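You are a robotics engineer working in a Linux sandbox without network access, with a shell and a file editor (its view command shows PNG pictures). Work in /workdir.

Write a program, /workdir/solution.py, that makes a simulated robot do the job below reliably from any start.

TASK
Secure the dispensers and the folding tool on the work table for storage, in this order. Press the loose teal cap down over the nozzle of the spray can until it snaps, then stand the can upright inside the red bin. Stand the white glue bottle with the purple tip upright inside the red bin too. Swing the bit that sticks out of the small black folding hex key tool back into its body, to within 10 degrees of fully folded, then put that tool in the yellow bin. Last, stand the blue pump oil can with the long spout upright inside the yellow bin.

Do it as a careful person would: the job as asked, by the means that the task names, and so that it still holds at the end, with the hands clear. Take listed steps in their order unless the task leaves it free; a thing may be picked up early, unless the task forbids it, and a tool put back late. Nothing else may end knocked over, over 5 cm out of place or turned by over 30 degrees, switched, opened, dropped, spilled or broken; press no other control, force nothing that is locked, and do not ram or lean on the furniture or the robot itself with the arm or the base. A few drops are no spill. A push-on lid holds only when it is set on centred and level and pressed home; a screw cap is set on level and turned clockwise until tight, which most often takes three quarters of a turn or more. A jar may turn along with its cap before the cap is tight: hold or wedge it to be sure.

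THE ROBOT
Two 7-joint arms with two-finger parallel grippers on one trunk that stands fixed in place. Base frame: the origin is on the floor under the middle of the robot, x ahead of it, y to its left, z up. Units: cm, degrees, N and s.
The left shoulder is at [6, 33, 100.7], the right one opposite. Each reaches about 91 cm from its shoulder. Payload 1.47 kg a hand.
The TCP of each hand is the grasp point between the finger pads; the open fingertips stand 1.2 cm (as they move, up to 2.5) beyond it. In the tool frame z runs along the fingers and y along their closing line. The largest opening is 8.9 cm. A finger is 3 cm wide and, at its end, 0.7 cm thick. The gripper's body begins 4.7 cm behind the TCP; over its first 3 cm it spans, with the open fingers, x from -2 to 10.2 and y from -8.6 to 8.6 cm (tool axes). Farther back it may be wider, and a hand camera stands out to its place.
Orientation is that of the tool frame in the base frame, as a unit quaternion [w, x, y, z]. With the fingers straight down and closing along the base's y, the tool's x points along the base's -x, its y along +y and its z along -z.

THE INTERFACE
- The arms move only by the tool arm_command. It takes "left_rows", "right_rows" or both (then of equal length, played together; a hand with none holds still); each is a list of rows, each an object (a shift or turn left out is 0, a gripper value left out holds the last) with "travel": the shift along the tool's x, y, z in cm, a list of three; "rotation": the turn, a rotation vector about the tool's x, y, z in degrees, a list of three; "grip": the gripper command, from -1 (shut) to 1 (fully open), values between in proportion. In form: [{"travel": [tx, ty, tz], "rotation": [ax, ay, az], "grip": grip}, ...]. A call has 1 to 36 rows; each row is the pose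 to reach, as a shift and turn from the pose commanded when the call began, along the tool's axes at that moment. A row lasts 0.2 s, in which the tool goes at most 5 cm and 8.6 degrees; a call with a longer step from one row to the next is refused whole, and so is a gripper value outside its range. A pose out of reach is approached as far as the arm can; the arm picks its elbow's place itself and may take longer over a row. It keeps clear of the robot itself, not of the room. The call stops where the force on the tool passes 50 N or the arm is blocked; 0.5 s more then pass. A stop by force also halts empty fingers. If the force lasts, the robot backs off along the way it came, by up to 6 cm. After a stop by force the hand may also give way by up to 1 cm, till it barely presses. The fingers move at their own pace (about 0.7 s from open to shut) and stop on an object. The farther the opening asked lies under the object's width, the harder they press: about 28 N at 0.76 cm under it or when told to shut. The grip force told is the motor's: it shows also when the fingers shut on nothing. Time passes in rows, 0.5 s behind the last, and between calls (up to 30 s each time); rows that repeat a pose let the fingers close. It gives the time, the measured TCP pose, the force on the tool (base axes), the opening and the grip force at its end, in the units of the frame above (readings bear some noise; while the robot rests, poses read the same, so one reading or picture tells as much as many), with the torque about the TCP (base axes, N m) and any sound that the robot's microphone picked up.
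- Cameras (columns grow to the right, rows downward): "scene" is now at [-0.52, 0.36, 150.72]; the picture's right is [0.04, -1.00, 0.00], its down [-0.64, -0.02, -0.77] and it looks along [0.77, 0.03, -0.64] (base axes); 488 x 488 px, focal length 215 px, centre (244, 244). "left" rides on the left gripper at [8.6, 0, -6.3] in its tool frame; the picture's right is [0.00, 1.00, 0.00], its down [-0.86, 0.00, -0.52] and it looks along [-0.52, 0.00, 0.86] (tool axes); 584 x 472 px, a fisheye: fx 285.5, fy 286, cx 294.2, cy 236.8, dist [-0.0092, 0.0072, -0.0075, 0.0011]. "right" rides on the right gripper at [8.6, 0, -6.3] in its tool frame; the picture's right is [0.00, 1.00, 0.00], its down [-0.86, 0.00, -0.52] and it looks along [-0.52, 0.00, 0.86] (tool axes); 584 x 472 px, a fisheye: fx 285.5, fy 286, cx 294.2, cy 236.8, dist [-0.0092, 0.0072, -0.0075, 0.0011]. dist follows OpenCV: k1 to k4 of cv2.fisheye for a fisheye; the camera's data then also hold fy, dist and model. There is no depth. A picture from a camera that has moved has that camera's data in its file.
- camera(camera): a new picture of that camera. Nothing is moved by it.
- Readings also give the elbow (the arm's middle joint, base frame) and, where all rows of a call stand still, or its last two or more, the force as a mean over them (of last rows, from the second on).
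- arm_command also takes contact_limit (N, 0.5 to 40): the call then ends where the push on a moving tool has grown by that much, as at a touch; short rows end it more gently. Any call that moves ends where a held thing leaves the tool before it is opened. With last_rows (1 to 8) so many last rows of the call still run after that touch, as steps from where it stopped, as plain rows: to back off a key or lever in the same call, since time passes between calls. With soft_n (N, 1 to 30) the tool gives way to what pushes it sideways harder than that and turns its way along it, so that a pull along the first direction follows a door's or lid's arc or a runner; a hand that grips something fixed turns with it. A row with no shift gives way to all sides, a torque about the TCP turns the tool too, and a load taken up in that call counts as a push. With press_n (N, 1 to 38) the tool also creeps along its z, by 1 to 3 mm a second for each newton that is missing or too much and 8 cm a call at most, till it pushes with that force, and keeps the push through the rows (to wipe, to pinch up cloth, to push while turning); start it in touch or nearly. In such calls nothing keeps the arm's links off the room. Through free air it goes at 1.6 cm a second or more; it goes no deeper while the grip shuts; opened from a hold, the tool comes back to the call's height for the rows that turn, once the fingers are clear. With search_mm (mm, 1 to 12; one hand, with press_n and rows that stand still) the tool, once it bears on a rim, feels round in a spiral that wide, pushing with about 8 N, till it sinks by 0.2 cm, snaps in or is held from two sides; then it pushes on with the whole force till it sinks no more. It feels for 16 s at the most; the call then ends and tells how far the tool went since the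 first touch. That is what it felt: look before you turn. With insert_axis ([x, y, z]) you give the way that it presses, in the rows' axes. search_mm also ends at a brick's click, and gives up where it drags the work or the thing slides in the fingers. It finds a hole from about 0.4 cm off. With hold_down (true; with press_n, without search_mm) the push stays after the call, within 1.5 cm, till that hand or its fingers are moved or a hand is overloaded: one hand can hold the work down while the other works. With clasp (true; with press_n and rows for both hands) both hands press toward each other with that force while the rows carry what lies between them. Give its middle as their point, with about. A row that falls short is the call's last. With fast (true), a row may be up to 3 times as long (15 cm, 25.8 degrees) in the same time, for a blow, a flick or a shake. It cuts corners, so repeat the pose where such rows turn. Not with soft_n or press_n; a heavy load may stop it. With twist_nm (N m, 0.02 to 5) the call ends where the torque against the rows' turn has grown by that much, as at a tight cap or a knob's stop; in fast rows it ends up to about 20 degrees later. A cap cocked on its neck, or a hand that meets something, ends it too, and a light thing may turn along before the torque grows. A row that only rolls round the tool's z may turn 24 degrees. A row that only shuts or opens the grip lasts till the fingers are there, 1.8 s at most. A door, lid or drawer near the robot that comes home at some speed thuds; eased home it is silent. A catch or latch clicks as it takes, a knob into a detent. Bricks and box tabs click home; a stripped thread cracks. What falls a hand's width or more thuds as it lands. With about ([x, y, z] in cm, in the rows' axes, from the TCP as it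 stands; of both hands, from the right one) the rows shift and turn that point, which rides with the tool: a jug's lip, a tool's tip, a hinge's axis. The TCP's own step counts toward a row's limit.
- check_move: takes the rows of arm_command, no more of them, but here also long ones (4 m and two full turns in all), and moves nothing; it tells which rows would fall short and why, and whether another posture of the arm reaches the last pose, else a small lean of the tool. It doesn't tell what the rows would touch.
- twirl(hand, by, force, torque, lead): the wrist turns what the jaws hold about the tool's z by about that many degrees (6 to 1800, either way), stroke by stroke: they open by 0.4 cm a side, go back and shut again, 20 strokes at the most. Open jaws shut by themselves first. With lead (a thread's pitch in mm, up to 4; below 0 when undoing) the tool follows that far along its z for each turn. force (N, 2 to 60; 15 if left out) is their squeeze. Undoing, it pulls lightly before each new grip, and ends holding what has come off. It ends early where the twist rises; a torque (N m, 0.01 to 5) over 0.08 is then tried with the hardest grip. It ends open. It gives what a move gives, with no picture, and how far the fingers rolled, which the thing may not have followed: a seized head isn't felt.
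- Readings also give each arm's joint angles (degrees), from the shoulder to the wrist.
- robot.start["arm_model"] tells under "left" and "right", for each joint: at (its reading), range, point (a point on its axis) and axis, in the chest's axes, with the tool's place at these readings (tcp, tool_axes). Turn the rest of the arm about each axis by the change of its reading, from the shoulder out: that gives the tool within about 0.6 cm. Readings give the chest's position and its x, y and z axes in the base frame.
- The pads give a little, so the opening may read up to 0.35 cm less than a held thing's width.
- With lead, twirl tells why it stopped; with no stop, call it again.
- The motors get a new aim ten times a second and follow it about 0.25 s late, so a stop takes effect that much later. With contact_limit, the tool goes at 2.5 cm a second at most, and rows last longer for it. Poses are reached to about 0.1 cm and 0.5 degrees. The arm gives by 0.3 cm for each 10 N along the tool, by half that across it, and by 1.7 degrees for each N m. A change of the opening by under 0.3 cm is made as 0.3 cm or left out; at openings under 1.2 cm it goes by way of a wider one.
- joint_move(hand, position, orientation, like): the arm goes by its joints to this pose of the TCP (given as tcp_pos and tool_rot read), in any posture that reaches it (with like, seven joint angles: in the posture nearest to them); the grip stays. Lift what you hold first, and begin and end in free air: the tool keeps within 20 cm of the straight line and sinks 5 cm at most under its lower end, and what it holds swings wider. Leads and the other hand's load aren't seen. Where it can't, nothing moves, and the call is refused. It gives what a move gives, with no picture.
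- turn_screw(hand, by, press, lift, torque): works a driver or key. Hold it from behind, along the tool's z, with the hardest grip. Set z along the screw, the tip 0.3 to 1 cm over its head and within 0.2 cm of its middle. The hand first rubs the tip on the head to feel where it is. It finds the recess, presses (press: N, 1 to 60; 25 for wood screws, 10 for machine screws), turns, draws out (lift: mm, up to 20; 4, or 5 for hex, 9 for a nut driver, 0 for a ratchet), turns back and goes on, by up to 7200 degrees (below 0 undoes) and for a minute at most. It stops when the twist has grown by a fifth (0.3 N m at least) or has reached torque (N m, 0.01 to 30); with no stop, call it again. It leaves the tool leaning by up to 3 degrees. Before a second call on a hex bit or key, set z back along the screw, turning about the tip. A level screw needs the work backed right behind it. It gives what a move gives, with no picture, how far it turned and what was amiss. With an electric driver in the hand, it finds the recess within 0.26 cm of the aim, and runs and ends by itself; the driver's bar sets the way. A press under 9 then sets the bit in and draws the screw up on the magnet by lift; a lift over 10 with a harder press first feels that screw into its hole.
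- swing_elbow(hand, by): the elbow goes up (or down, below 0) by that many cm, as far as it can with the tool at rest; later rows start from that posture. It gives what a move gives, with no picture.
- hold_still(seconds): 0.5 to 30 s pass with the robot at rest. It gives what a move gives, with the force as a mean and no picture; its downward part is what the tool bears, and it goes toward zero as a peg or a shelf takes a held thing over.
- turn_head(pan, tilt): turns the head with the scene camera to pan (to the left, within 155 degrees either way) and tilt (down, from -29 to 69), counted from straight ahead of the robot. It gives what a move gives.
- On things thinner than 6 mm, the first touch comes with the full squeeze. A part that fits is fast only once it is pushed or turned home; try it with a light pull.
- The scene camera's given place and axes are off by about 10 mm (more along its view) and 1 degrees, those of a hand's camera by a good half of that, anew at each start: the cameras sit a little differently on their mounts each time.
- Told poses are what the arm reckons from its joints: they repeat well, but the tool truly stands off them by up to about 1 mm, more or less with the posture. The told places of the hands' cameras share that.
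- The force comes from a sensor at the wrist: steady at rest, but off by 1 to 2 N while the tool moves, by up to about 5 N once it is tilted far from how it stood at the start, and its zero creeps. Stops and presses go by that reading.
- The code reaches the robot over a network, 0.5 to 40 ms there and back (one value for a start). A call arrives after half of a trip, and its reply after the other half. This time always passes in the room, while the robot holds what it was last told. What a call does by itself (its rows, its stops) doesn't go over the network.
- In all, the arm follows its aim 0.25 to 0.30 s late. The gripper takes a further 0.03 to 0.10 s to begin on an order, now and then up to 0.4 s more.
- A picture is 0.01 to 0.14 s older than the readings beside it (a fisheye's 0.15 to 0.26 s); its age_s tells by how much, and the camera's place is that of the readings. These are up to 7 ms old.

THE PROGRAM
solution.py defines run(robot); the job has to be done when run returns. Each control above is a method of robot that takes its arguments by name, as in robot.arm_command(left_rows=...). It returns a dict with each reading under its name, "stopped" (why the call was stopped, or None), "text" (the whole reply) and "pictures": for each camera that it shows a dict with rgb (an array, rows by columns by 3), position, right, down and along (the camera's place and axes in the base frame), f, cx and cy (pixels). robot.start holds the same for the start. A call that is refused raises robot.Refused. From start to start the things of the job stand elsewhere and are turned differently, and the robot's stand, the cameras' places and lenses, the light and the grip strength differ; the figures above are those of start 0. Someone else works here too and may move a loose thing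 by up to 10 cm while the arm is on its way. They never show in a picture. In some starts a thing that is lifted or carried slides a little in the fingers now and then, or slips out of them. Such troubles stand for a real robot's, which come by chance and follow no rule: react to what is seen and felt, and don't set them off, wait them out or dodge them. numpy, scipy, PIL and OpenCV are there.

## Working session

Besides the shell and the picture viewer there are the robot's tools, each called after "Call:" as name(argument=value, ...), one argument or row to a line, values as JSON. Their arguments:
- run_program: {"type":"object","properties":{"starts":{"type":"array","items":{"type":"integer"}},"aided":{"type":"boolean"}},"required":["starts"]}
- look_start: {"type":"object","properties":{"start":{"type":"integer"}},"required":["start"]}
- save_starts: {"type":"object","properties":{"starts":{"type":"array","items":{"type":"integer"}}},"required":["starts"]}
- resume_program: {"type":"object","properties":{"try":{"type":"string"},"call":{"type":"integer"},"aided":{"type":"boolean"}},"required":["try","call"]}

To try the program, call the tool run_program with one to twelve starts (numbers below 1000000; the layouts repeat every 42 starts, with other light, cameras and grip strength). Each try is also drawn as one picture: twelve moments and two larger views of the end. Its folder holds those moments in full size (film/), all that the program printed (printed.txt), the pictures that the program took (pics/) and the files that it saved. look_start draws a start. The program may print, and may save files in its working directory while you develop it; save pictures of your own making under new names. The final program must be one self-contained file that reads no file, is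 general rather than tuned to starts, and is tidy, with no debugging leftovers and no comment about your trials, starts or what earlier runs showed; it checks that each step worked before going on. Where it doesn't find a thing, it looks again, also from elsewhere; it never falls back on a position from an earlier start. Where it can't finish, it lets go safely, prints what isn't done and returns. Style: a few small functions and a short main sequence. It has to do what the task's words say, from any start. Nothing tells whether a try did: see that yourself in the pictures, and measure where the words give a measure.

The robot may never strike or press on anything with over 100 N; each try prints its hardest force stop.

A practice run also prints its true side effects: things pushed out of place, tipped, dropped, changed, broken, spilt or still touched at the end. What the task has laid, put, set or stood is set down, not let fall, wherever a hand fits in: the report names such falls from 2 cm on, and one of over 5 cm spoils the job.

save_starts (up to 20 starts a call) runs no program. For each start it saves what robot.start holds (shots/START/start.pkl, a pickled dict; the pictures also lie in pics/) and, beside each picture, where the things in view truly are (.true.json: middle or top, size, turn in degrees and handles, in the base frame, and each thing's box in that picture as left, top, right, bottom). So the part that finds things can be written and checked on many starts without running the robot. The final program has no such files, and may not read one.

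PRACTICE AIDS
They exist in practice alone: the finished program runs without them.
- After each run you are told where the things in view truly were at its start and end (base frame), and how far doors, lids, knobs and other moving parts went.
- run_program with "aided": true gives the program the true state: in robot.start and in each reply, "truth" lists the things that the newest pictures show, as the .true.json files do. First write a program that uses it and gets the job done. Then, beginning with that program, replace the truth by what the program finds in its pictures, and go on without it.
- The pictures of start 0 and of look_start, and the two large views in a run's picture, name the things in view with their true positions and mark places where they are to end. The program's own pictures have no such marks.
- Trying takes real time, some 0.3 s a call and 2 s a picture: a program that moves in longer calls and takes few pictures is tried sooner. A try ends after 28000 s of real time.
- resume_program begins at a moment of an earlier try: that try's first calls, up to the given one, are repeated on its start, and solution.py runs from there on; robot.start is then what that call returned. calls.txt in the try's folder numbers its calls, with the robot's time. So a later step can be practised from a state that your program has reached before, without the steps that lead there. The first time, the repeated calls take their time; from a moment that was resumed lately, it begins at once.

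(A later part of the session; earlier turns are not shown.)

```bash
cd /workdir; cat src/f_plan.py src/g_bench.py
```

```text
# ---------------------------------------------------------------- planning

# The room a thing takes, as upright rounded boxes: x, y, half length, half width, radius, top.
WALLS = [(0, 7.4, 11.5, .4, 0, 12.6), (0, -7.4, 11.5, .4, 0, 12.6), (-11.2, 0, .8, 7.4, 0, 12.6),
         (11.5, 0, .4, 7.4, 0, 6.8), (11.5, 6.6, .4, 1, 0, 12.6), (11.5, -6.6, .4, 1, 0, 12.6)]
SOLIDS = {
    'cap': [(0, 0, 0, 0, 3.3, 4.6)],
    'can': [(0, 0, 0, 0, 3.35, 16.2)],
    'capped can': [(0, 0, 0, 0, 3.35, 17.6)],
    'glue': [(0, 0, 0, 0, 3.4, 12.5), (0, 0, 0, 0, 1.5, 17.5)],
    'tool': [(0, 0, 4.1, 2.1, 0, 2.3), (6, 0, 2, 0, .4, 1.5)],
    'oil can': [(0, 0, 0, 0, 3.9, 9), (3, 0, 3, 0, .8, 13.2), (-6, 0, 6, 0, .6, 18.7)],
    'red bin': WALLS + [(-8.3, 0, 0, 4, 1.7, 1.5)],
    'yellow bin': WALLS,
}
# The points of a carried thing that may meet something.
BULK = {
    'cap': lathe((3.3, 0), (3.3, 4.6)),
    'can': lathe((3.35, 0), (2, 0), (3.35, 13), (1, 16.2)),
    'capped can': lathe((3.35, 0), (2, 0), (3.35, 17.6)),
    'glue': np.vstack([lathe((2.2, 0), (2.2, 10), (.2, 17.5)) + [x, 0, 0] for x in (-1.2, 1.2)]),
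    'tool': np.mgrid[-4.1:4.1:9j, -2.05:2.05:5j, 0:2.2:2j].reshape(3, -1).T,
    'oil can': np.vstack([lathe((3.9, 0), (2.5, 0), (3.9, 7)), SPOUT - [0, 0, .4],
                          block((.2, .7, 2.4), (.2, .7, 12)) + [6.5, 0, 0]]),
}
HOVER = 6.5     # a hand comes down straight from so far above a grasp
OVER_BIN = 15.5     # and from so far above a place in a bin
BACK = shift(z=-5)  # it comes to a fallen thing from so far back along its fingers
LOW = 2.8       # a load is carried so far above whatever is under it
ABOVE = 15      # the hand that folds the tool comes down from so far above
NEAR = 15      # a thing so near another may be in the way to it
CLEAR = 27      # so far above the table a hand is over everything

Grasp = namedtuple('Grasp', 'pose width cost')


def grasp_at(x, lowest, heading, tilt, width, cost=0.0):
    """A grasp whose fingertips come down to the height lowest."""
    drop = finger_reach(width) * np.cos(np.radians(tilt)) + 1.5 * np.sin(np.radians(tilt))
    return Grasp(shift(x, 0, lowest + drop) @ pointing(heading, tilt), width, cost + tilt / 200)


def press_at(height, tilt):
    """The shut fingertips on top of something."""
    return Grasp(shift(z=height) @ pointing(0, tilt) @ shift(min(tilt, 1.5), 0, -finger_reach(0)), 0, tilt / 100)


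GRASPS = {
    'cap': [grasp_at(0, .7, 0, tilt, 6.2) for tilt in (0, 15, 30, 45)],
    'can': [grasp_at(0, 10.3, 0, tilt, 6.6) for tilt in (0, 20)],
    'capped can': [grasp_at(0, lowest, 0, tilt, 6.6)
                   for lowest, tilt in ((11.6, 0), (11.9, 15), (12.3, 30), (12.6, 40))],
    'glue': [grasp_at(-1.2, 7.9, 0, 30, 4.2), grasp_at(-.6, 7.5, 0, 45, 4.2), grasp_at(0, 11.2, 0, 0, 3.2, .5),
             grasp_at(-.6, 10.6, 0, 15, 3.4, .4), grasp_at(-.6, 9.9, 0, 30, 3.7, .3)]
    + [grasp_at(0, 12.9, heading, tilt, 3, 1.5) for heading in (0, 60, 120) for tilt in (10, 40)],
    'tool': [grasp_at(-.7, .4, heading, tilt, 4.1, .6 - tilt / 50 * (heading / 90 - 1))
             for heading in (0, 180) for tilt in (0, 10, 20, 30)],
    'oil can': [grasp_at(-1.6, lowest, 0, tilt, .9) for lowest, tilt in ((13, 0), (13, 15), (13.7, 30))]
    + [grasp_at(-1.6, lowest, 180, tilt, .9) for lowest, tilt in ((13, 0), (12.7, 15), (12.4, 30), (12.2, 45))]
    + [grasp_at(.5, 9.55, 180, tilt, 3.9, 1.2) for tilt in (35, 50)],
}
# A tool on its back is held by its tail, as its bit folds in from above.
TAIL_GRASPS = [grasp_at(-2.3, .3, 0, tilt, 4.1) for tilt in (30, 40, 50)]
# Where a fallen thing is gripped to stand it up: frames on its axis, with its width there.
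NECKS = {'cap': [(shift(z=2.3), 6.2)],
         'capped can': [(shift(z=13), 6.6), (shift(z=15), 6.4), (shift(z=10), 6.6)],
         'glue': [(shift(z=13.9), 3), (shift(z=14.7), 3), (shift(z=8.5), 6.6)],
         'oil can': [(shift(*SPOUT[0]) @ turn(y=-30), .9), (shift(*SPOUT[1]) @ turn(y=-45), .9)]}
PRESSES = [press_at(17.7, tilt) for tilt in (0, 15, 30, 45)]


def options(pairs):
    """A stack of poses and their costs."""
    poses, costs = zip(*pairs)
    return np.array(poses), np.array(costs, float)


def stances(name, pose):
    """Poses as which a thing may be taken: it is round, or it rights itself between the pads."""
    if name in ROUND:
        return options((pose @ turn(z=yaw), 0) for yaw in range(0, 360, 10))
    return options((pose @ turn(z=side + yaw), abs(yaw) / 15)
                   for side in ((0, 180) if name == 'glue' else (0,)) for yaw in range(-24, 25, 8))


def slots(name, pose):
    """Poses for a thing on or in its target; they leave room for the thing that follows."""
    if name == 'cap':
        return stances(name, pose @ shift(z=CAP_SEAT))
    floor = pose @ shift(z=BIN_FLOOR)
    if name == 'tool':
        return options((floor @ shift(x, y, 4.1 * np.sin(np.radians(abs(dip)))) @ turn(z=yaw) @ turn(y=dip),
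                        abs(dip) / 40 - abs(x) / 15)
                       for x in (-4, 4.5, 5.5) for y in (-1.8, -.9, 0, .9, 1.8)
                       for yaw in range(0, 360, 15) for dip in (-10, 0, 10))
    if name == 'oil can':
        pairs = [(shift(x, y) @ turn(z=yaw)) for x in (-5.5, -4.5, -3.5, 3.5, 4.5, 5.5, 6.3)
                 for y in (-1.5, 0, 1.5) for yaw in range(0, 360, 12)]
        return options((floor @ spot, max(0, *abs(place(spot, SPOUT)[-1, :2]) - [11, 6.8]) / 5) for spot in pairs)
    xs = (6.2, 6.8) if name == 'capped can' else (-2.4, -1.7)
    return options((floor @ shift(x, y) @ turn(z=yaw), abs(y) / 20)
                   for x in xs for y in (-2, 0, 2) for yaw in range(0, 360, 15))


def room(points, things, wall):
    """For each row of points, how far it stays from the things and the wall (3 cm at most)."""
    gaps = np.minimum(points[..., 1] - wall, 3)
    for name, pose in things.items():
        near = (points[..., 2] < pose[2, 3] + 22) & (abs(points[..., 0] - pose[0, 3]) < 17) \
            & (abs(points[..., 1] - pose[1, 3]) < 17)
        x, y, z = place(np.linalg.inv(pose), points[near]).T
        for at_x, at_y, length, width, radius, top in SOLIDS[name]:
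            aside = np.hypot(np.maximum(abs(x - at_x) - length, 0), np.maximum(abs(y - at_y) - width, 0))
            gaps[near] = np.minimum(gaps[near], np.maximum(aside - radius, abs(z - top / 2) - top / 2))
    return gaps.min(-1)


def merits_of(arm, poses, skin, things, wall, rises):
    """How well a hand fits at each pose and is at ease so far above it; -inf where it is not."""
    margin, merits = np.full(len(poses), 20.), np.full(len(poses), -np.inf)
    for rise in rises:
        margin[margin > 0] = np.minimum(margin[margin > 0], arm.solve(shift(z=rise) @ poses[margin > 0])[1])
        if not (margin > 0).any():
            return merits
    points = place(poses[margin > 0], skin).astype(np.float32)
    gaps = room(points, things, wall)
    beyond = np.maximum(points[..., 0].max(1) - poses[margin > 0, 0, 3] - 6, 0)
    merits[margin > 0] = np.where(gaps > .35, 2 * np.sqrt(np.clip(gaps, 0, 2)) - beyond / 25, -np.inf)
    return merits + margin / 25


def rate(arm, choices, grasp, skin, things, wall, hover=HOVER):
    """The poses in which a hand can hold a thing at these choices, and their merits."""
    poses = choices[0] @ grasp.pose
    merits = merits_of(arm, poses, skin, things, wall, (hover, 0)) - choices[1] - grasp.cost
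    return poses[merits > -np.inf], merits[merits > -np.inf]


def best_move(starts, goals):
    """The merit and the two poses of the best move from rated starts to rated goals, or None."""
    a, b = starts[0][:, None], goals[0][None]
    merits = starts[1][:, None] + goals[1] - angle(a, b) / 120 - apart(a, b) / 60
    if merits.size:
        i, j = np.unravel_index(np.argmax(merits), merits.shape)
        return merits[i, j], starts[0][i], goals[0][j]


def leaning(pose):
    """An upright frame at a pose whose x points to where the pose's z leans."""
    return shift(*pose[:3, 3]) @ turn(z=np.degrees(np.arctan2(pose[1, 2], pose[0, 2])))


def neck_grasps(name, pose, neck, width):
    """Grasps of a fallen thing, each as it is taken and as it is held in the end, and their costs.

    Until the thing is half up, its neck may pivot between fingers that close on a level line.
    """
    frame, skin = leaning(pose @ neck) @ turn(y=lean_of(pose @ neck)), hand_points(width + 2)
    kinds = [(roll, 0) for roll in range(-90, 91, 30)] + [(0, lean_of(pose) / 2)]
    hands, costs = options(
        ([frame @ turn(z=roll) @ pointing(0, tilt) @ turn(z=flip) @ shift(z=past - finger_reach(width))
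          for tilt in (first, first - lag)], abs(roll) / 90 + lag / 35 - 2 * past)
        for (roll, lag), first, flip, past in itertools.product(kinds, range(0, 91, 15), (0, 180), (1.2, .5)))
    fine = room(place(hands, skin[skin[:, 2] < -1]), {name: pose}, -200).min(1) > .1
    return np.linalg.inv(pose) @ hands[fine], costs[fine]


def rightings(name, pose, floor):
    """Ways on which a fallen thing comes upright with its foot kept low, and their costs."""
    frame, floor = leaning(pose), max(floor, place(pose, BULK[name][:48])[:, 2].min())
    for slide, side, yaw, rest in itertools.product((-2, 0, 3, 7), (-2, 0, 2), range(-90, 91, 30), (0, 9)):
        goal = frame @ shift(slide, side) @ turn(z=yaw) @ turn(y=rest - lean_of(pose)) @ np.linalg.inv(frame) @ pose
        way = spread(np.array([pose, goal]), 7)
        way[1:, 2, 3] += floor + .5 - place(way[1:], BULK[name])[..., 2].min(1)
        yield way, np.hypot(slide, side) / 15 + abs(yaw) / 150 + rest / 12


def skin_of(name, grasp, opening):
    """The points of a hand and of the thing that it carries."""
    return np.vstack([hand_points(opening), place(np.linalg.inv(grasp.pose), BULK[name])])


def column(arm, pose, top):
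    """Poses from a pose up to the height top, drawn in or out as far as the arm needs."""
    heights = np.linspace(0, top - pose[2, 3], 2 + int(abs(top - pose[2, 3]) / 4))[1:]
    bearing = np.radians(arm.azimuth(pose))
    pulls = sorted(np.arange(-15, 26), key=abs)
    poses = np.array([[shift(-pull * np.cos(bearing), -pull * np.sin(bearing), height) @ pose
                       for pull in pulls] for height in heights])
    margins = arm.solve(poses.reshape(-1, 4, 4))[1].reshape(len(heights), -1)
    needed = np.minimum(np.minimum(heights - HOVER, 6)[:, None], margins.max(1, keepdims=True))
    return [row[np.argmax(fine)] for row, fine in zip(poses, margins >= needed)]


def arc(arm, a, b):
    """Poses from a to b that turn about the upright the way round that the wrist allows."""
    def heading(pose):
        return (yaw_of(pose @ turn(z=90)) + 90 - arm.azimuth(pose) + 180) % 360 - 180 + arm.azimuth(pose)

    swing = heading(b) - heading(a)
    unturned = spread(np.array([a, spun(b, -swing)]), 50)
    return np.array([spun(pose, yaw) for pose, yaw in zip(unturned, np.linspace(0, swing, 50))])


def spun(pose, yaw):
    """A pose turned about the upright through its own origin."""
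    return shift(*pose[:3, 3]) @ turn(z=yaw) @ shift(*-pose[:3, 3]) @ pose


def shortfall(poses, skin, skyline):
    """How much higher each pose would have to be for its skin to stay over a skyline."""
    points = place(poses, skin)
    cells = np.clip((points[..., :2] - GRID[0, 0]).round().astype(int), 0, np.subtract(skyline.shape, 1))
    return (skyline[cells[..., 0], cells[..., 1]] - points[..., 2]).max(1)


def low_way(poses, skin, skyline):
    """Rows along the poses that keep as low as the skyline lets them and come down straight at the end."""
    way, heights = poses.copy(), poses[:, 2, 3] + shortfall(poses, skin, skyline)
    way[:, 2, 3] = 0
    marks = mileage(way)
    heights[[0, -1]] = np.maximum(heights, poses[:, 2, 3])[[0, -1]]
    way[:, 2, 3] = (heights - 2 * np.maximum(abs(marks[:, None] - marks) - 1, 0)).max(1)
    return np.concatenate([path([poses[0], *way]), way[-1:], path([way[-1], poses[-1]])])


# ---------------------------------------------------------------- the work table

# Poses of the left hand for an overview, from the table's front edge: position, heading and
# tilt. The right hand mirrors them.
OVERVIEW = [((6, 12, 35), -45, 15), ((10, 14, 34), -30, 50), ((14, 28, 34), 45, 10),
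            ((8, 44, 35), 35, 42), ((0, 33, 40), 0, 25)]
GRID = np.dstack(np.mgrid[10:110., -90:80.])
SEEN = .55      # the share of its outline that must show for a thing to count as found
SEEN_AGAIN = .35    # and the share that will do where it was expected
FALLEN = 11     # a thing that leans by more does not stand


class Bench:
    """The two hands and what is known of the table before them."""

    def __init__(self, robot):
        self.hands = Hand(robot, 'left'), Hand(robot, 'right')
        self.things = {}    # the pose of each thing
        self.blocked = []   # the poses that a hand could not get to
        self.height = self.area = self.wall = self.free = self.clutter = None

    def other(self, hand):
        return self.hands[hand is self.hands[0]]

    def heard(self, sound):
        return any(sound in hand.heard for hand in self.hands)

    def park(self, hand):
        pose = shift(36, 42 * hand.arm.sign, 112) @ pointing(15 * hand.arm.sign, 5)
        if apart(hand.pose, pose) > 2:
            hand.swing(pose)

    def views_from(self, hand, poses):
        self.park(self.other(hand))
        views = []
        for pose in poses:
            hand.swing(pose)
            views.append(hand.look())
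        return views

    def overview(self, hand):
        front, sign = np.clip(self.area[0], 33, 50), hand.arm.sign
        return self.views_from(hand, [shift(front + x, sign * y, self.height + z) @ pointing(sign * heading, tilt)
                                      for (x, y, z), heading, tilt in OVERVIEW])

    def survey(self):
        """Calibrate the cameras, measure the table and get a first idea of where things are."""
        for hand in self.hands:
            hand.glide(shift(z=max(0, 112 - hand.pose[2, 3])) @ hand.pose)
        first = self.views_from(self.hands[0], [shift(40, y, 112) @ pointing(0, 35) for y in (10, 22, 34)])
        self.measure_top(first, calibrate(first)[1])
        views, points = [], []
        for hand in self.hands:
            own = self.overview(hand)
            hand.mount, seen = calibrate(own)
            views, points = views + own, points + [seen]
        bare = self.measure_top(views, np.vstack(points))
        for name in ('red bin', 'yellow bin', 'oil can', 'glue', 'cap', 'can', 'tool'):
            self.things[name] = recognise(name, views, self.height, self.area, self.taken(name))[0]
        self.free, self.clutter = self.free_spots(bare), self.measure_clutter(views)

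    def measure_top(self, views, points):
        """Find the table's height, its edges and the wall on its right; gives where it is bare."""
        self.height = table_height(points)
        x, y = GRID.transpose(2, 0, 1)
        bare = share(views, 'wood', np.dstack([x, y, 0 * x + self.height])) > .35
        top = cv2.morphologyEx(bare.astype(np.uint8), cv2.MORPH_OPEN, np.ones((7, 7), np.uint8))
        _, labels, sizes, _ = cv2.connectedComponentsWithStats(top)
        top = labels == 1 + np.argmax(sizes[1:, cv2.CC_STAT_AREA])
        front = np.percentile([line[on].min() for line, on in zip(x.T, top.T) if on.any()], 15)
        right = np.percentile([line[on].min() for line, on in zip(y, top) if on.any()], 20)
        self.area, self.wall = (front, front + 55, right, 70), right - 7
        return bare

    def free_spots(self, bare):
        """Places on the table with no clutter near them."""
        for pose in self.taken(None):
            bare |= np.linalg.norm(GRID - pose[:2, 3], axis=2) < 5
        free = cv2.erode(bare.astype(np.uint8), cv2.getStructuringElement(cv2.MORPH_ELLIPSE, (13, 13)))
        return GRID[::3, ::3][free[::3, ::3] > 0]

    def measure_clutter(self, views):
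        """How high other things stand among the job's: as high as no view sees the table through them."""
        x, y = GRID.transpose(2, 0, 1)
        feet, span = np.dstack([x, y, 0 * x + self.height]), [pose[1, 3] for pose in self.things.values()]
        hidden = np.array([share(views, 'wood', feet + [0, 0, z]) < .3 for z in range(1, 30)])
        known = binary_fill_holes(room(feet[:, :, None], self.things, -200) < 3)
        among = (x > self.area[0] + 3) & (y > min(span)) & (y < max(span)) & ~known
        tops = np.maximum(np.cumprod(hidden, 0).sum(0), 1.2 * hidden[:17].sum(0)) * among
        return cv2.dilate(cv2.medianBlur(np.uint8(tops), 3), np.ones((7, 7), np.uint8))

    def skyline(self, name):
        """For each cell of GRID, the height that a thing has to stay over while it is carried."""
        points = np.moveaxis(np.mgrid[10:110., -90:80., 0:22.], 0, -1) + [0, 0, self.height]
        blocked = room(points[..., None, :], self.without(name), -200) < 1.8
        return self.height + LOW + np.maximum((blocked * np.arange(-1, 21)).max(2), self.clutter)

    def taken(self, name):
        """The poses of the small things other than this one."""
        return [pose for other, pose in self.things.items() if other != name and 'bin' not in other]

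    def without(self, *names):
        return {name: pose for name, pose in self.things.items() if name not in names}

    def spot(self, name, views, radius, least=SEEN):
        """A thing's pose if the views show it on the table within a radius of where it was, else None."""
        was, limits = upright(name, self.things[name]), np.reshape(self.area, (2, 2)) + [-3, 3]
        was[2, 3] = self.floor(name)
        area = np.ravel([np.clip(np.clip(at, *ends) + [-radius, radius], *ends) for at, ends in zip(was[:2, 3], limits)])
        pose, quality = recognise(name, views, was[2, 3], area, [] if 'bin' in name else self.taken(name), was)
        if name in (*NECKS, 'tool') and len(views) > 1 and quality < .8:
            fallen, better = recognise_fallen(name, views, was[2, 3], area)
            if better > max(quality + .04, least + (.1 if name == 'tool' else -.1)) and lean_of(fallen) > FALLEN:
                return fallen
        stayed = apart(pose, self.things[name]) < 1.8 and 'bin' not in name
        return pose if quality > (SEEN_AGAIN if stayed else least) else None

    def note(self, name, pose):
        """Take down a thing's new pose; what is in a bin goes along with it."""
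        motion = pose @ np.linalg.inv(self.things[name])
        if 'bin' in name and angle(pose, self.things[name]) < 90:
            for other in [other for other in self.things if self.inside(other, name)]:
                self.things[other] = upright(other, motion @ self.things[other])
        self.things[name] = pose

    def inside(self, name, container):
        x, y, _ = (np.linalg.inv(self.things[container]) @ self.things[name])[:3, 3]
        return name != container and abs(x) < 10 and abs(y) < 6

    def stowed(self, name):
        return self.inside(name, 'red bin') or self.inside(name, 'yellow bin')

    def floor(self, name):
        return self.height + BIN_FLOOR * self.stowed(name)

    def views_over(self, name, aside):
        """Two views down on a thing, taken so far to either side of it."""
        middle = place(self.things[name], [(0, 0, 8 * (name in NECKS))])[0]
        hand, chosen = self.hands[int(middle[1] < -2)], []
        over = shift(*middle[:2], self.height + CLEAR) @ turn(z=hand.arm.azimuth(shift(*middle)))
        for side in (aside, -aside):
            poses = np.array([over @ shift(-aside - back, side) @ pointing(0, tilt)
                              for back in (-3, 3, 9, -10, 16) for tilt in (28, 15, 42, 0)])
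            poses[:, 1, 3] = np.maximum(poses[:, 1, 3], self.wall + 11)
            chosen.append(poses[np.argmax(np.minimum(hand.arm.solve(poses)[1], 8))])
        return self.views_from(hand, chosen)

    def look_at(self, name):
        """Find a thing near where it was, from more sides unless it plainly stands; gives the views."""
        views = []
        for aside in 6.5, 11:
            views += self.views_over(name, aside)
            if (pose := self.spot(name, views, 2.3 * aside)) is not None:
                self.note(name, pose)
                if lean_of(pose) < FALLEN or len(views) > 2:
                    return views

    def locate(self, name):
        """Find a thing anew, if need be anywhere on the table; gives the views of it."""
        if views := self.look_at(name):
            return views
        pose = self.spot(name, sum(map(self.overview, self.hands), []), 70, SEEN / 2)
        if pose is not None:
            self.note(name, pose)
            if views := self.look_at(name):
                return views
        raise Trouble(f'the {name} cannot be found')


def upright(name, pose):
    return shift(*pose[:3, 3]) @ turn(z=0 if name in ROUND else yaw_of(pose))
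```

```bash
cd /workdir; cat -n src/h_job.py
```

```text
     1	
     2	
     3	# ---------------------------------------------------------------- picking and placing
     4	
     5	class Lost(Trouble):
     6	    """A thing is not where it should be, on the table or in the fingers."""
     7	
     8	
     9	def spare_spots(bench, name, hand):
    10	    """Poses on the free table, away from its edge and where either hand can take a thing over."""
    11	    costs = np.hypot(*(bench.free - [bench.area[0] + 16, 10]).T / [[8], [15]])
    12	    feet = np.array([[[x, y, bench.height + 1]] for x, y in bench.free])
    13	    best = np.argsort(costs + 9 * (room(feet, bench.without(name), bench.wall) < 3))[:40]
    14	    return options((shift(*bench.free[k], bench.height) @ turn(z=yaw), costs[k])
    15	                   for k in best for yaw in range(0, 360, 30))
    16	
    17	
    18	def folding_spots(bench, name, hand):
    19	    """Those of them in which the tool's hinge points toward the other hand."""
    20	    poses, costs = spare_spots(bench, name, hand)
    21	    toward = -hand.arm.sign * poses[:, 1, 0] > .8
    22	    return poses[toward], costs[toward]
    23	
    24	
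    25	def homes(bench, name, hand):
    26	    return slots(name, bench.things[TARGETS[name]])
    27	
    28	
    29	def hover_of(name):
    30	    return HOVER if name == 'cap' else OVER_BIN
    31	
    32	
    33	def goals(bench, name, hand, grasp, spots):
    34	    """Rated poses of a hand that puts a thing on one of a kind of spots."""
    35	    around = bench.without(name, 'can') if spots is homes else bench.without(name)
    36	    return rate(hand.arm, spots(bench, name, hand), grasp, skin_of(name, grasp, grasp.width + 1), around,
    37	                bench.wall, hover_of(name))
    38	
    39	
    40	def best_goal(bench, hand, spots):
    41	    """The pose in which a hand had best put its load down, or None."""
    42	    move = best_move(options([(hand.pose, 0)]), goals(bench, hand.load[0], hand, hand.load[1], spots))
    43	    return move and move[2]
    44	
    45	
    46	def plan(bench, name, spots, grasps=None):
    47	    """The hand, the grasp and the hand's pose with which a thing can be taken to a spot, or None."""
    48	    plans = []
    49	    for hand, grasp in itertools.product(bench.hands, grasps or GRASPS[name]):
    50	        poses, merits = rate(hand.arm, stances(name, bench.things[name]), grasp, hand_points(grasp.width + 2),
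    51	                             bench.without(name), bench.wall)
    52	        merits -= sum(3 * (apart(poses, pose) < 2) * (angle(poses, pose) < 14) for pose in bench.blocked)
    53	        if len(poses) and (move := best_move((poses, merits), goals(bench, name, hand, grasp, spots))):
    54	            plans.append((move[0], hand, grasp, move[1]))
    55	    return max(plans, key=lambda found: found[0])[1:] if plans else None
    56	
    57	
    58	def withdraw(bench, hand, pose, rise=HOVER):
    59	    """Take a hand straight up from a pose and on to where it is over everything."""
    60	    hover = shift(z=rise) @ pose
    61	    hand.glide(hover, *column(hand.arm, hover, max(bench.height + CLEAR, hover[2, 3])), step=3)
    62	
    63	
    64	def come_over(bench, hand, name, pose, opening):
    65	    """Bring an empty hand from above to hover over a pose, and see that the thing is still there."""
    66	    def stays(now):
    67	        return now is not None and apart(was, now) < 1.8 and angle(was, now) < 12
    68	
    69	    was, hover = bench.things[name], shift(z=HOVER) @ pose
    70	    way = column(hand.arm, hover, bench.height + CLEAR)[::-1]
    71	    for sure in lean_of(was) > FALLEN, True:
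    72	        bench.park(bench.other(hand))
    73	        hand.swing(way[0])
    74	        hand.grip(opening)
    75	        stopped = hand.glide(*way, hover, step=2.5)
    76	        if not stopped and (sure or stays(bench.spot(name, [hand.look()], 12))):
    77	            return
    78	        withdraw(bench, hand, pose)
    79	        bench.locate(name)
    80	        if stopped or not stays(bench.things[name]):
    81	            raise Lost(f'the {name} is not where it was seen')
    82	
    83	
    84	def height_of(bench, hand):
    85	    """How high over the table a hand holds its load."""
    86	    return place(hand.pose @ np.linalg.inv(hand.load[1].pose), BULK[hand.load[0]])[:, 2].min() - bench.height
    87	
    88	
    89	def let_go(bench, hand, rise=HOVER, backward=False):
    90	    """Open the fingers, draw them back along themselves if asked to, and go up."""
    91	    name, grasp = hand.load
    92	    bench.things[name] = upright(name, hand.pose @ np.linalg.inv(grasp.pose))
    93	    bench.things[name][2, 3] = bench.floor(name)
    94	    hand.grip(max(hand.opening, grasp.width) + 1)
    95	    hand.load = None
    96	    if backward:
    97	        hand.glide(hand.pose @ BACK, step=1.5)
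    98	    withdraw(bench, hand, hand.pose, rise)
    99	
   100	
   101	def check_hold(bench, hand, stopped=None):
   102	    """Make sure that the load is in the fingers; where it has slid, put it down if the table is near."""
   103	    name, grasp = hand.load
   104	    if stopped or abs(hand.opening - grasp.width) > .6:
   105	        hand.rest()
   106	        hand.sag = 3
   107	        if hand.opening < .5 or height_of(bench, hand) < 5:
   108	            if hand.opening >= .5:
   109	                hand.glide(shift(z=-height_of(bench, hand)) @ hand.pose, step=.3, contact_limit=3)
   110	            let_go(bench, hand)
   111	            raise Lost(f'the {name} is not in the fingers')
   112	
   113	
   114	def grab(bench, name, hand, grasp, *way):
   115	    """Come down round a thing along a way and shut the fingers."""
   116	    come_over(bench, hand, name, way[0], grasp.width + 2)
   117	    if hand.glide(*way, step=1, contact_limit=5):
   118	        bench.blocked.append(way[-1])
   119	        withdraw(bench, hand, way[0])
   120	        raise Lost(f'something is in the way to the {name}')
   121	    hand.grip(0)
   122	    hand.load, hand.sag = (name, grasp), 0
   123	
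   124	
   125	def pick(bench, name, hand, grasp, pose):
   126	    """Grip a thing and see that it comes along."""
   127	    grab(bench, name, hand, grasp, pose)
   128	    check_hold(bench, hand)
   129	    check_hold(bench, hand, hand.glide(shift(z=LOW) @ pose, step=1))
   130	
   131	
   132	def plan_righting(bench, name):
   133	    """The hand, the grasp and the hand's way with which a fallen thing is best stood up, or None."""
   134	    def worst(hand, poses, width):
   135	        """For each row of poses, the merit of its worst."""
   136	        flat, skin = poses.reshape(-1, 4, 4), hand_points(width + 1.2)
   137	        merits = merits_of(hand.arm, flat, skin, around, bench.wall, (0,)) - flat[:, 2, 2]
   138	        merits[place(flat, skin[::3])[..., 2].min(1) < bench.height + .2] = -np.inf
   139	        return merits.reshape(poses.shape[:2]).min(1)
   140	
   141	    pose, around, starts, plans = bench.things[name], bench.without(name), [], []
   142	    ways, costs = options(rightings(name, pose, bench.floor(name)))
   143	    gaps, inset = room(place(ways[:, 2:], BULK[name]), around, bench.wall), ways[:, -1, 0, 3] - bench.area[0]
   144	    costs += 2 * np.maximum(1.5 - gaps, 0).mean(1) + np.maximum(9 - inset, 0) / 3 + 9 * (inset < 4)
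   145	    ways, costs = (x[np.argsort(costs + 9 * (gaps[:, -1] < .3))[:50]] for x in (ways, costs))
   146	    for hand, (rank, (neck, width)) in itertools.product(bench.hands, enumerate(NECKS[name])):
   147	        grasps, extra = neck_grasps(name, pose, neck, width)
   148	        first = pose @ grasps[:, 0]
   149	        merits = worst(hand, np.stack([first, first @ BACK, shift(z=HOVER) @ first @ BACK], 1), width)
   150	        starts += [(merit, hand, grasp, width) for merit, grasp in zip(merits - extra - rank / 2, grasps)]
   151	    for merit, hand, grasp, width in sorted(starts, key=lambda found: -found[0])[:50]:
   152	        poses = ways @ spread(grasp, 4)[[0, 1, 2, 3, 3, 3, 3]]
   153	        merits = merit + worst(hand, np.concatenate([poses, poses[:, -1:] @ BACK], 1), width) - costs
   154	        plans.append((merits.max(), hand, Grasp(grasp[1], width, 0), poses[np.argmax(merits)]))
   155	    merit, *best = max(plans, key=lambda found: found[0])
   156	    return best if merit > -np.inf else None
   157	
   158	
   159	def stand_up(bench, name, hand, grasp, way):
   160	    """Raise a fallen thing by its neck, lightly held at first, and let go once it rests upright."""
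   161	    grab(bench, name, hand, grasp, way[0] @ BACK, way[0])
   162	    for opening, part in (hand.opening - .2, way[1:4]), (0, way[4:]):
   163	        hand.grip(opening)
   164	        if hand.opening < .5 or hand.glide(*part, step=2, contact_limit=20):
   165	            break
   166	    else:
   167	        hand.rest()
   168	        hand.glide(shift(z=-5) @ hand.pose, step=.3, contact_limit=3)
   169	    let_go(bench, hand, backward=True)
   170	
   171	
   172	def way_to(bench, hand, goal):
   173	    """The rows to a goal that keep the load lowest and farthest from the table's edge."""
   174	    def risk(rows):
   175	        feet = (rows @ np.linalg.inv(grasp.pose))[:, :3, 3] - [bench.area[0], 0, bench.height]
   176	        fall = np.clip((feet[:, 2] - 3) / 8, .15, 1) * np.clip(3 - feet[:, 0] / 7, 1, 3) + 3 * (feet[:, 0] < 3)
   177	        return fall.sum() + 10 * np.clip(1 - hand.arm.solve(rows)[1] / 4, 0, 3).sum()
   178	
   179	    name, grasp = hand.load
   180	    skin, skyline = skin_of(name, grasp, grasp.width), bench.skyline(name) + hand.sag
   181	    direct, swell = arc(hand.arm, hand.pose, goal), np.minimum(3 - abs(np.linspace(-3, 3, 50)), 1)
   182	    return min((low_way(np.array([shift(bulge * part) for part in swell]) @ direct, skin, skyline)
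   183	                for bulge in range(-8, 25, 4)), key=risk)
   184	
   185	
   186	def carry(bench, hand, goal):
   187	    for _ in range(3):
   188	        target = shift(z=hand.sag) @ goal
   189	        stopped = apart(hand.pose, target) > .5 and hand.follow(way_to(bench, hand, target))
   190	        check_hold(bench, hand, stopped)
   191	        if not stopped:
   192	            return
   193	    raise Trouble(f'the arm is stopped while it carries the {hand.load[0]}')
   194	
   195	
   196	def set_down(bench, hand, pose, rise, slack):
   197	    """Bring the load to a pose and let go once it rests; gives False if it does not, or too high."""
   198	    carry(bench, hand, shift(z=LOW) @ pose)
   199	    touched = hand.glide(shift(z=-1.5) @ pose, step=.3, contact_limit=3)
   200	    check_hold(bench, hand)
   201	    if touched and hand.pose[2, 3] - pose[2, 3] < slack + hand.sag:
   202	        let_go(bench, hand, rise)
   203	        return True
   204	    hand.glide(shift(z=rise) @ pose, step=2)
   205	    return False
   206	
   207	
   208	def put_aside(bench, hand, spots=spare_spots):
   209	    """Put the load on a spare spot."""
   210	    for _ in range(4):
   211	        goal = best_goal(bench, hand, spots)
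   212	        if goal is None:
   213	            break
   214	        if set_down(bench, hand, goal, HOVER, slack=3):
   215	            return
   216	        bench.free = bench.free[np.linalg.norm(bench.free - goal[:2, 3], axis=1) > 8]
   217	    raise Trouble(f'there is no place to put the {hand.load[0]} down')
   218	
   219	
   220	def target_stays(bench, hand, hover):
   221	    """Look past the load at its target, if need be also from over it, and take down its place."""
   222	    name, grasp = hand.load
   223	    target, views = TARGETS[name], []
   224	    back = shift(*-10 * np.cross(hover[:3, 1], [0, 0, -1]) + [0, 0, 5]) @ hover
   225	    for pose in hand.pose, hover, back:
   226	        carry(bench, hand, pose)
   227	        views.append(hand.look(place(np.linalg.inv(grasp.pose), BULK[name])))
   228	        now = bench.spot(target, views, 13)
   229	        if now is not None and apart(bench.things[target], now) < .9:
   230	            return True
   231	    if now is not None:
   232	        bench.note(target, now)
   233	    return False
   234	
   235	
   236	def put_home(bench, hand):
   237	    """Take the load to its target, following that if it has been moved; gives whether it worked."""
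   238	    name = hand.load[0]
   239	    rise = hover_of(name)
   240	    for _ in range(3):
   241	        goal = best_goal(bench, hand, homes)
   242	        if goal is not None and target_stays(bench, hand, shift(z=rise) @ goal):
   243	            return set_down(bench, hand, goal, rise, slack=1.2 if name == 'cap' else 3)
   244	    return False
   245	
   246	
   247	def make_room(bench, name):
   248	    """Move a small thing that stands near this one, and is not stowed yet, out of the way."""
   249	    bench.free = bench.free[np.linalg.norm(bench.free - bench.things[name][:2, 3], axis=1) > NEAR]
   250	    for other in sorted(bench.without(name), key=lambda other: apart(bench.things[other], bench.things[name])):
   251	        if other in GRASPS and not bench.stowed(other) and apart(bench.things[other], bench.things[name]) < NEAR:
   252	            bench.locate(other)
   253	            if found := plan(bench, other, spare_spots):
   254	                pick(bench, other, *found)
   255	                return put_aside(bench, found[0])
   256	    raise Trouble(f'no hand can get at the {name}')
   257	
   258	
   259	def plan_dragging(bench, name):
   260	    """The hand, its pose and the sideways pull that take a low thing to open table, or None."""
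   261	    body, around, plans = place(bench.things[name], BULK[name]), bench.without(name), []
   262	    foot = shift(*body.mean(0)[:2]) @ turn(z=yaw_of(bench.things[name]))
   263	    for hand, bearing, length in itertools.product(bench.hands, (60, 90, 120, 240, 270, 300), (4, 7)):
   264	        pull = shift(*(foot @ turn(z=bearing))[:3, 0] * length)
   265	        poses = np.array([foot @ turn(z=bearing) @ shift(.6) @ turn(z=yaw) @ press_at(body[:, 2].max(), tilt).pose
   266	                          for yaw in range(0, 360, 30) for tilt in (15, 30)])
   267	        merits = np.min([merits_of(hand.arm, ends, hand_points(0), around, bench.wall, (HOVER, 0))
   268	                         for ends in (poses, pull @ poses)], 0)
   269	        if merits.max() > -np.inf and room(place(pull, body), around, bench.wall) > .5:
   270	            ring = place(pull @ foot, lathe((6, bench.height + 1)))
   271	            merit = merits.max() + 3 * room(ring[:, None], around, bench.wall).mean() + length / 4
   272	            merit -= np.linalg.norm(bench.free - ring.mean(0)[:2], axis=1).min() / 3
   273	            plans.append((merit, hand, poses[np.argmax(merits)], pull))
   274	    return max(plans, key=lambda found: found[0])[1:] if plans else None
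   275	
   276	
   277	def drag(bench, name, hand, pose, pull):
   278	    """Draw a thing along with the shut fingertips on its top; one that stands on edge tips over."""
   279	    come_over(bench, hand, name, pose, 0)
   280	    if hand.glide(shift(z=-1) @ pose, step=.3, contact_limit=3):
   281	        hand.glide(pull @ hand.pose, step=.3, press_n=4)
   282	        bench.things[name] = pull @ bench.things[name]
   283	    withdraw(bench, hand, hand.pose)
   284	
   285	
   286	def rearrange(bench, name):
   287	    """Bring a thing that no hand can take where it has to go into a better state or place."""
   288	    lean = lean_of(bench.things[name])
   289	    if found := lean < 25 and plan(bench, name, spare_spots):
   290	        pick(bench, name, *found)
   291	        put_aside(bench, found[0])
   292	    elif found := name == 'tool' and plan_dragging(bench, name):
   293	        drag(bench, name, *found)
   294	    elif found := name in NECKS and lean > FALLEN and plan_righting(bench, name):
   295	        stand_up(bench, name, *found)
   296	    else:
   297	        make_room(bench, name)
   298	
   299	
   300	def move(bench, name):
   301	    """Take a thing to its home, or do what has to come before that; gives whether it is home."""
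   302	    with contextlib.suppress(Lost):
   303	        if found := lean_of(bench.things[name]) < 25 and plan(bench, name, homes):
   304	            pick(bench, name, *found)
   305	            if put_home(bench, found[0]):
   306	                return True
   307	            put_aside(bench, found[0])
   308	        else:
   309	            rearrange(bench, name)
   310	    return False
   311	
   312	
   313	# ---------------------------------------------------------------- the steps of the job
   314	
   315	def come_to_cap(bench, grasps, yaws, opening):
   316	    """Hover over the cap on the can; gives the hand and the pose to go down to."""
   317	    choices = options((bench.things['capped can'] @ turn(z=yaw), 0) for yaw in yaws)
   318	    plans = [(merit, pose, hand) for hand, grasp in itertools.product(bench.hands, grasps)
   319	             for pose, merit in zip(*rate(hand.arm, choices, grasp, hand_points(opening),
   320	                                          bench.without('capped can'), bench.wall))]
   321	    if not plans:
   322	        raise Trouble('no hand can get at the cap')
   323	    _, pose, hand = max(plans, key=lambda found: found[0])
   324	    come_over(bench, hand, 'capped can', pose, opening)
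   325	    return hand, pose
   326	
   327	
   328	def press_cap(bench):
   329	    """Press on the cap with shut fingers, and harder if no snap has been heard."""
   330	    hand, pose = come_to_cap(bench, PRESSES, range(0, 360, 15), 0)
   331	    hand.glide(shift(z=2) @ pose)
   332	    hand.glide(shift(z=-3) @ pose, step=.15, contact_limit=18)
   333	    if not bench.heard('snap'):
   334	        hand.glide(shift(z=-3) @ pose, step=.15, contact_limit=20)
   335	    withdraw(bench, hand, pose)
   336	
   337	
   338	def centre_cap(bench, heading):
   339	    """Line the cap up with the can by closing the fingers lightly on both."""
   340	    yaws = [heading + side + yaw for side in (0, 180) for yaw in range(-30, 31, 15)]
   341	    hand, pose = come_to_cap(bench, GRASPS['capped can'], yaws, 8.8)
   342	    if not hand.glide(pose, step=1, contact_limit=5):
   343	        hand.grip(6)
   344	        hand.grip(8.8)
   345	    withdraw(bench, hand, pose)
   346	
   347	
   348	def set_cap_on(bench):
   349	    """Bring the cap to the can until it is seen on it."""
   350	    for _ in range(8):
   351	        views = bench.locate('can')
   352	        if share(views, 'teal', place(bench.things['can'], [lathe((2, 15), (2, 17))])).mean() > .6:
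   353	            del bench.things['cap']
   354	            bench.things['capped can'] = bench.things.pop('can')
   355	            return
   356	        bench.locate('cap')
   357	        move(bench, 'cap')
   358	    raise Trouble('the cap could not be set on the can')
   359	
   360	
   361	def cap_can(bench):
   362	    set_cap_on(bench)
   363	    for attempt in range(5):
   364	        with contextlib.suppress(Lost):
   365	            if attempt:
   366	                bench.locate('capped can')
   367	                centre_cap(bench, 90 * attempt + 45)
   368	            press_cap(bench)
   369	            if bench.heard('snap'):
   370	                return
   371	    raise Trouble('the cap does not snap')
   372	
   373	
   374	# The shut fingertips of the pushing hand, in the tool's frame: they come over the bit, push it
   375	# down and round the hinge, and end under the body.
   376	SWEEP = np.array([shift(*HINGE) @ shift(ahead, 0, up) @ turn(y=-55) @ shift(z=-finger_reach(0)) for ahead, up in (
   377	    (13, 1), (7, 4.2), (3.2, 4.2), (3.2, 0), (2.9, -1.3), (2.3, -2.3), (1.2, -3), (-1, -3.2), (-3.2, -3))])
   378	RETURN = np.array([shift(x, 0, -4) @ SWEEP[-1] for x in (2, 14)])
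   379	FOLDED = 1.8    # how far the fingertips rise from there to a bit that is all the way in
   380	BIT_SEEN, KEYS_SEEN = .17, .21
   381	
   382	
   383	def plan_folding(bench, holder, upturned):
   384	    """The lowest and nearest place to fold the tool: the holder's poses, level and tilted, and the tool's."""
   385	    grasp, pusher = holder.load[1].pose, bench.other(holder)
   386	    side = shift(z=HINGE[2]) @ turn(x=180 * upturned) @ shift(z=-HINGE[2])
   387	    spots = np.array([shift(bench.area[0] + x, y, bench.height + LOW) @ turn(z=yaw)
   388	                      for x in (9, 16, 23) for y in range(0, 33, 8) for yaw in range(0, 360, 15)])
   389	    spots = spots[holder.arm.solve(spots @ grasp)[1] > 5]
   390	    tilts = np.array([turn(y=-pitch) @ turn(x=roll) for pitch in range(0, 91, 15) for roll in (-30, 0, 30)])
   391	    level, frames = spots.repeat(len(tilts), 0), (spots[:, None] @ tilts).reshape(-1, 4, 4)
   392	    pushes, skyline = side @ np.concatenate([SWEEP[[0, 2, -1]], RETURN]), bench.skyline('tool')
   393	    skin = np.vstack([BULK['tool'], place(grasp, hand_points(4.1)[::4])])
   394	    level[:, 2, 3] += shortfall(level, skin, skyline)
   395	    frames[:, 2, 3] += shortfall(frames, np.vstack([skin, *place(pushes, hand_points(0)[::4])]), skyline)
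   396	    joints, margins = holder.arm.solve(frames @ grasp)
   397	    for pose in shift(z=ABOVE) @ frames @ pushes[0], *(frames @ push for push in pushes):
   398	        margins[margins > 0] = np.minimum(margins[margins > 0], pusher.arm.solve(pose[margins > 0])[1])
   399	        if not (margins > 0).any():
   400	            raise Trouble('the hands cannot meet to fold the tool')
   401	    costs = (frames + level / 2)[:, 2, 3] + np.maximum(bench.area[0] + 16 - level[:, 0, 3], 0) / 2
   402	    costs += apart(level @ grasp, holder.pose) / 6 + angle(level @ grasp, holder.pose) / 40
   403	    costs += abs(joints - holder.arm.solve(level @ grasp)[0]).max(1) / 12 + 3 * np.maximum(10 - margins, 0)
   404	    best = np.argmin(costs)
   405	    return level[best] @ grasp, frames[best] @ grasp, frames[best] @ side
   406	
   407	
   408	def sweep(pusher, frame):
   409	    """Swing the bit round and press it in; gives whether it went in all the way."""
   410	    way = frame @ SWEEP
   411	    if pusher.glide(*way[1:], step=.7, contact_limit=8):
   412	        pusher.glide(*way[max(np.argmin(apart(way, pusher.pose)) - 1, 0)::-1], step=1)
   413	        return False
   414	    pusher.glide(frame @ shift(z=3) @ SWEEP[-1], step=.2, contact_limit=4)
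   415	    depth = apart(way[-1], pusher.pose)
   416	    pusher.depths = [depth]
   417	    pusher.glide(way[-1], *frame @ RETURN, way[0], step=2)
   418	    return abs(depth - FOLDED) < .45
   419	
   420	
   421	def fold(bench, holder, upturned):
   422	    """Fold the bit in with the other hand's shut fingertips; gives whether it is felt to be in."""
   423	    pusher, (level, tilted, frame) = bench.other(holder), plan_folding(bench, holder, upturned)
   424	    ready = frame @ SWEEP[0]
   425	    carry(bench, holder, level)
   426	    carry(bench, holder, tilted)
   427	    pusher.grip(0)
   428	    pusher.swing(shift(z=ABOVE) @ ready)
   429	    pusher.glide(ready, step=2)
   430	    folded = sweep(pusher, frame)
   431	    pusher.glide(shift(z=ABOVE) @ ready)
   432	    bench.park(pusher)
   433	    check_hold(bench, holder)
   434	    return folded
   435	
   436	
   437	def fold_tool(bench):
   438	    """Fold the tool until its bit is felt to be in and is no longer seen, and leave it on the table."""
   439	    folded = False
   440	    for _ in range(10):
   441	        views = bench.locate('tool')
   442	        pose = bench.things['tool']
   443	        if folded and bit_sign(views, pose) < BIT_SEEN:
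   444	            return
   445	        folded, flat, upturned = False, lean_of(pose) < FALLEN, key_sign(views, pose, -1) > KEYS_SEEN
   446	        with contextlib.suppress(Lost):
   447	            if found := flat and plan(bench, 'tool', folding_spots, TAIL_GRASPS if upturned else None):
   448	                pick(bench, 'tool', *found)
   449	                felt = fold(bench, found[0], upturned)
   450	                put_aside(bench, found[0])
   451	                folded = felt
   452	            elif found := flat and upturned and plan(bench, 'tool', folding_spots):
   453	                pick(bench, 'tool', *found)
   454	                put_aside(bench, found[0], folding_spots)
   455	            else:
   456	                rearrange(bench, 'tool')
   457	    raise Trouble('the bit could not be folded in')
   458	
   459	
   460	def stow(bench, name):
   461	    """Set a thing down in its bin, and again until it is seen there as it should be."""
   462	    for _ in range(10):
   463	        bench.locate(TARGETS[name])
   464	        if name == 'tool':
   465	            fold_tool(bench)
   466	        else:
   467	            bench.locate(name)
   468	        if move(bench, name):
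   469	            views = bench.locate(name)
   470	            bit_out = name == 'tool' and bit_sign(views, bench.things[name]) > BIT_SEEN
   471	            if bench.inside(name, TARGETS[name]) and lean_of(bench.things[name]) < FALLEN and not bit_out:
   472	                return
   473	    raise Trouble(f'the {name} could not be put in the {TARGETS[name]}')
   474	
   475	
   476	def clear_hands(bench):
   477	    """Set down whatever is still held, and take the hands away."""
   478	    for hand in bench.hands:
   479	        with contextlib.suppress(Trouble, hand.robot.Refused):
   480	            if hand.load:
   481	                put_aside(bench, hand)
   482	            bench.park(hand)
   483	
   484	
   485	def run(robot):
   486	    bench = Bench(robot)
   487	    steps = [('finding the things', Bench.survey),
   488	             ('capping the spray can', cap_can),
   489	             ('standing the can in the red bin', lambda bench: stow(bench, 'capped can')),
   490	             ('standing the glue in the red bin', lambda bench: stow(bench, 'glue')),
   491	             ('folding the tool and putting it in the yellow bin', lambda bench: stow(bench, 'tool')),
   492	             ('standing the oil can in the yellow bin', lambda bench: stow(bench, 'oil can'))]
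   493	    for done, (_, step) in enumerate(steps):
   494	        try:
   495	            step(bench)
   496	        except (Trouble, robot.Refused) as trouble:
   497	            print(f'Stopped: {trouble}. Not done:', '; '.join(what for what, _ in steps[done:]))
   498	            break
   499	    clear_hands(bench)
```

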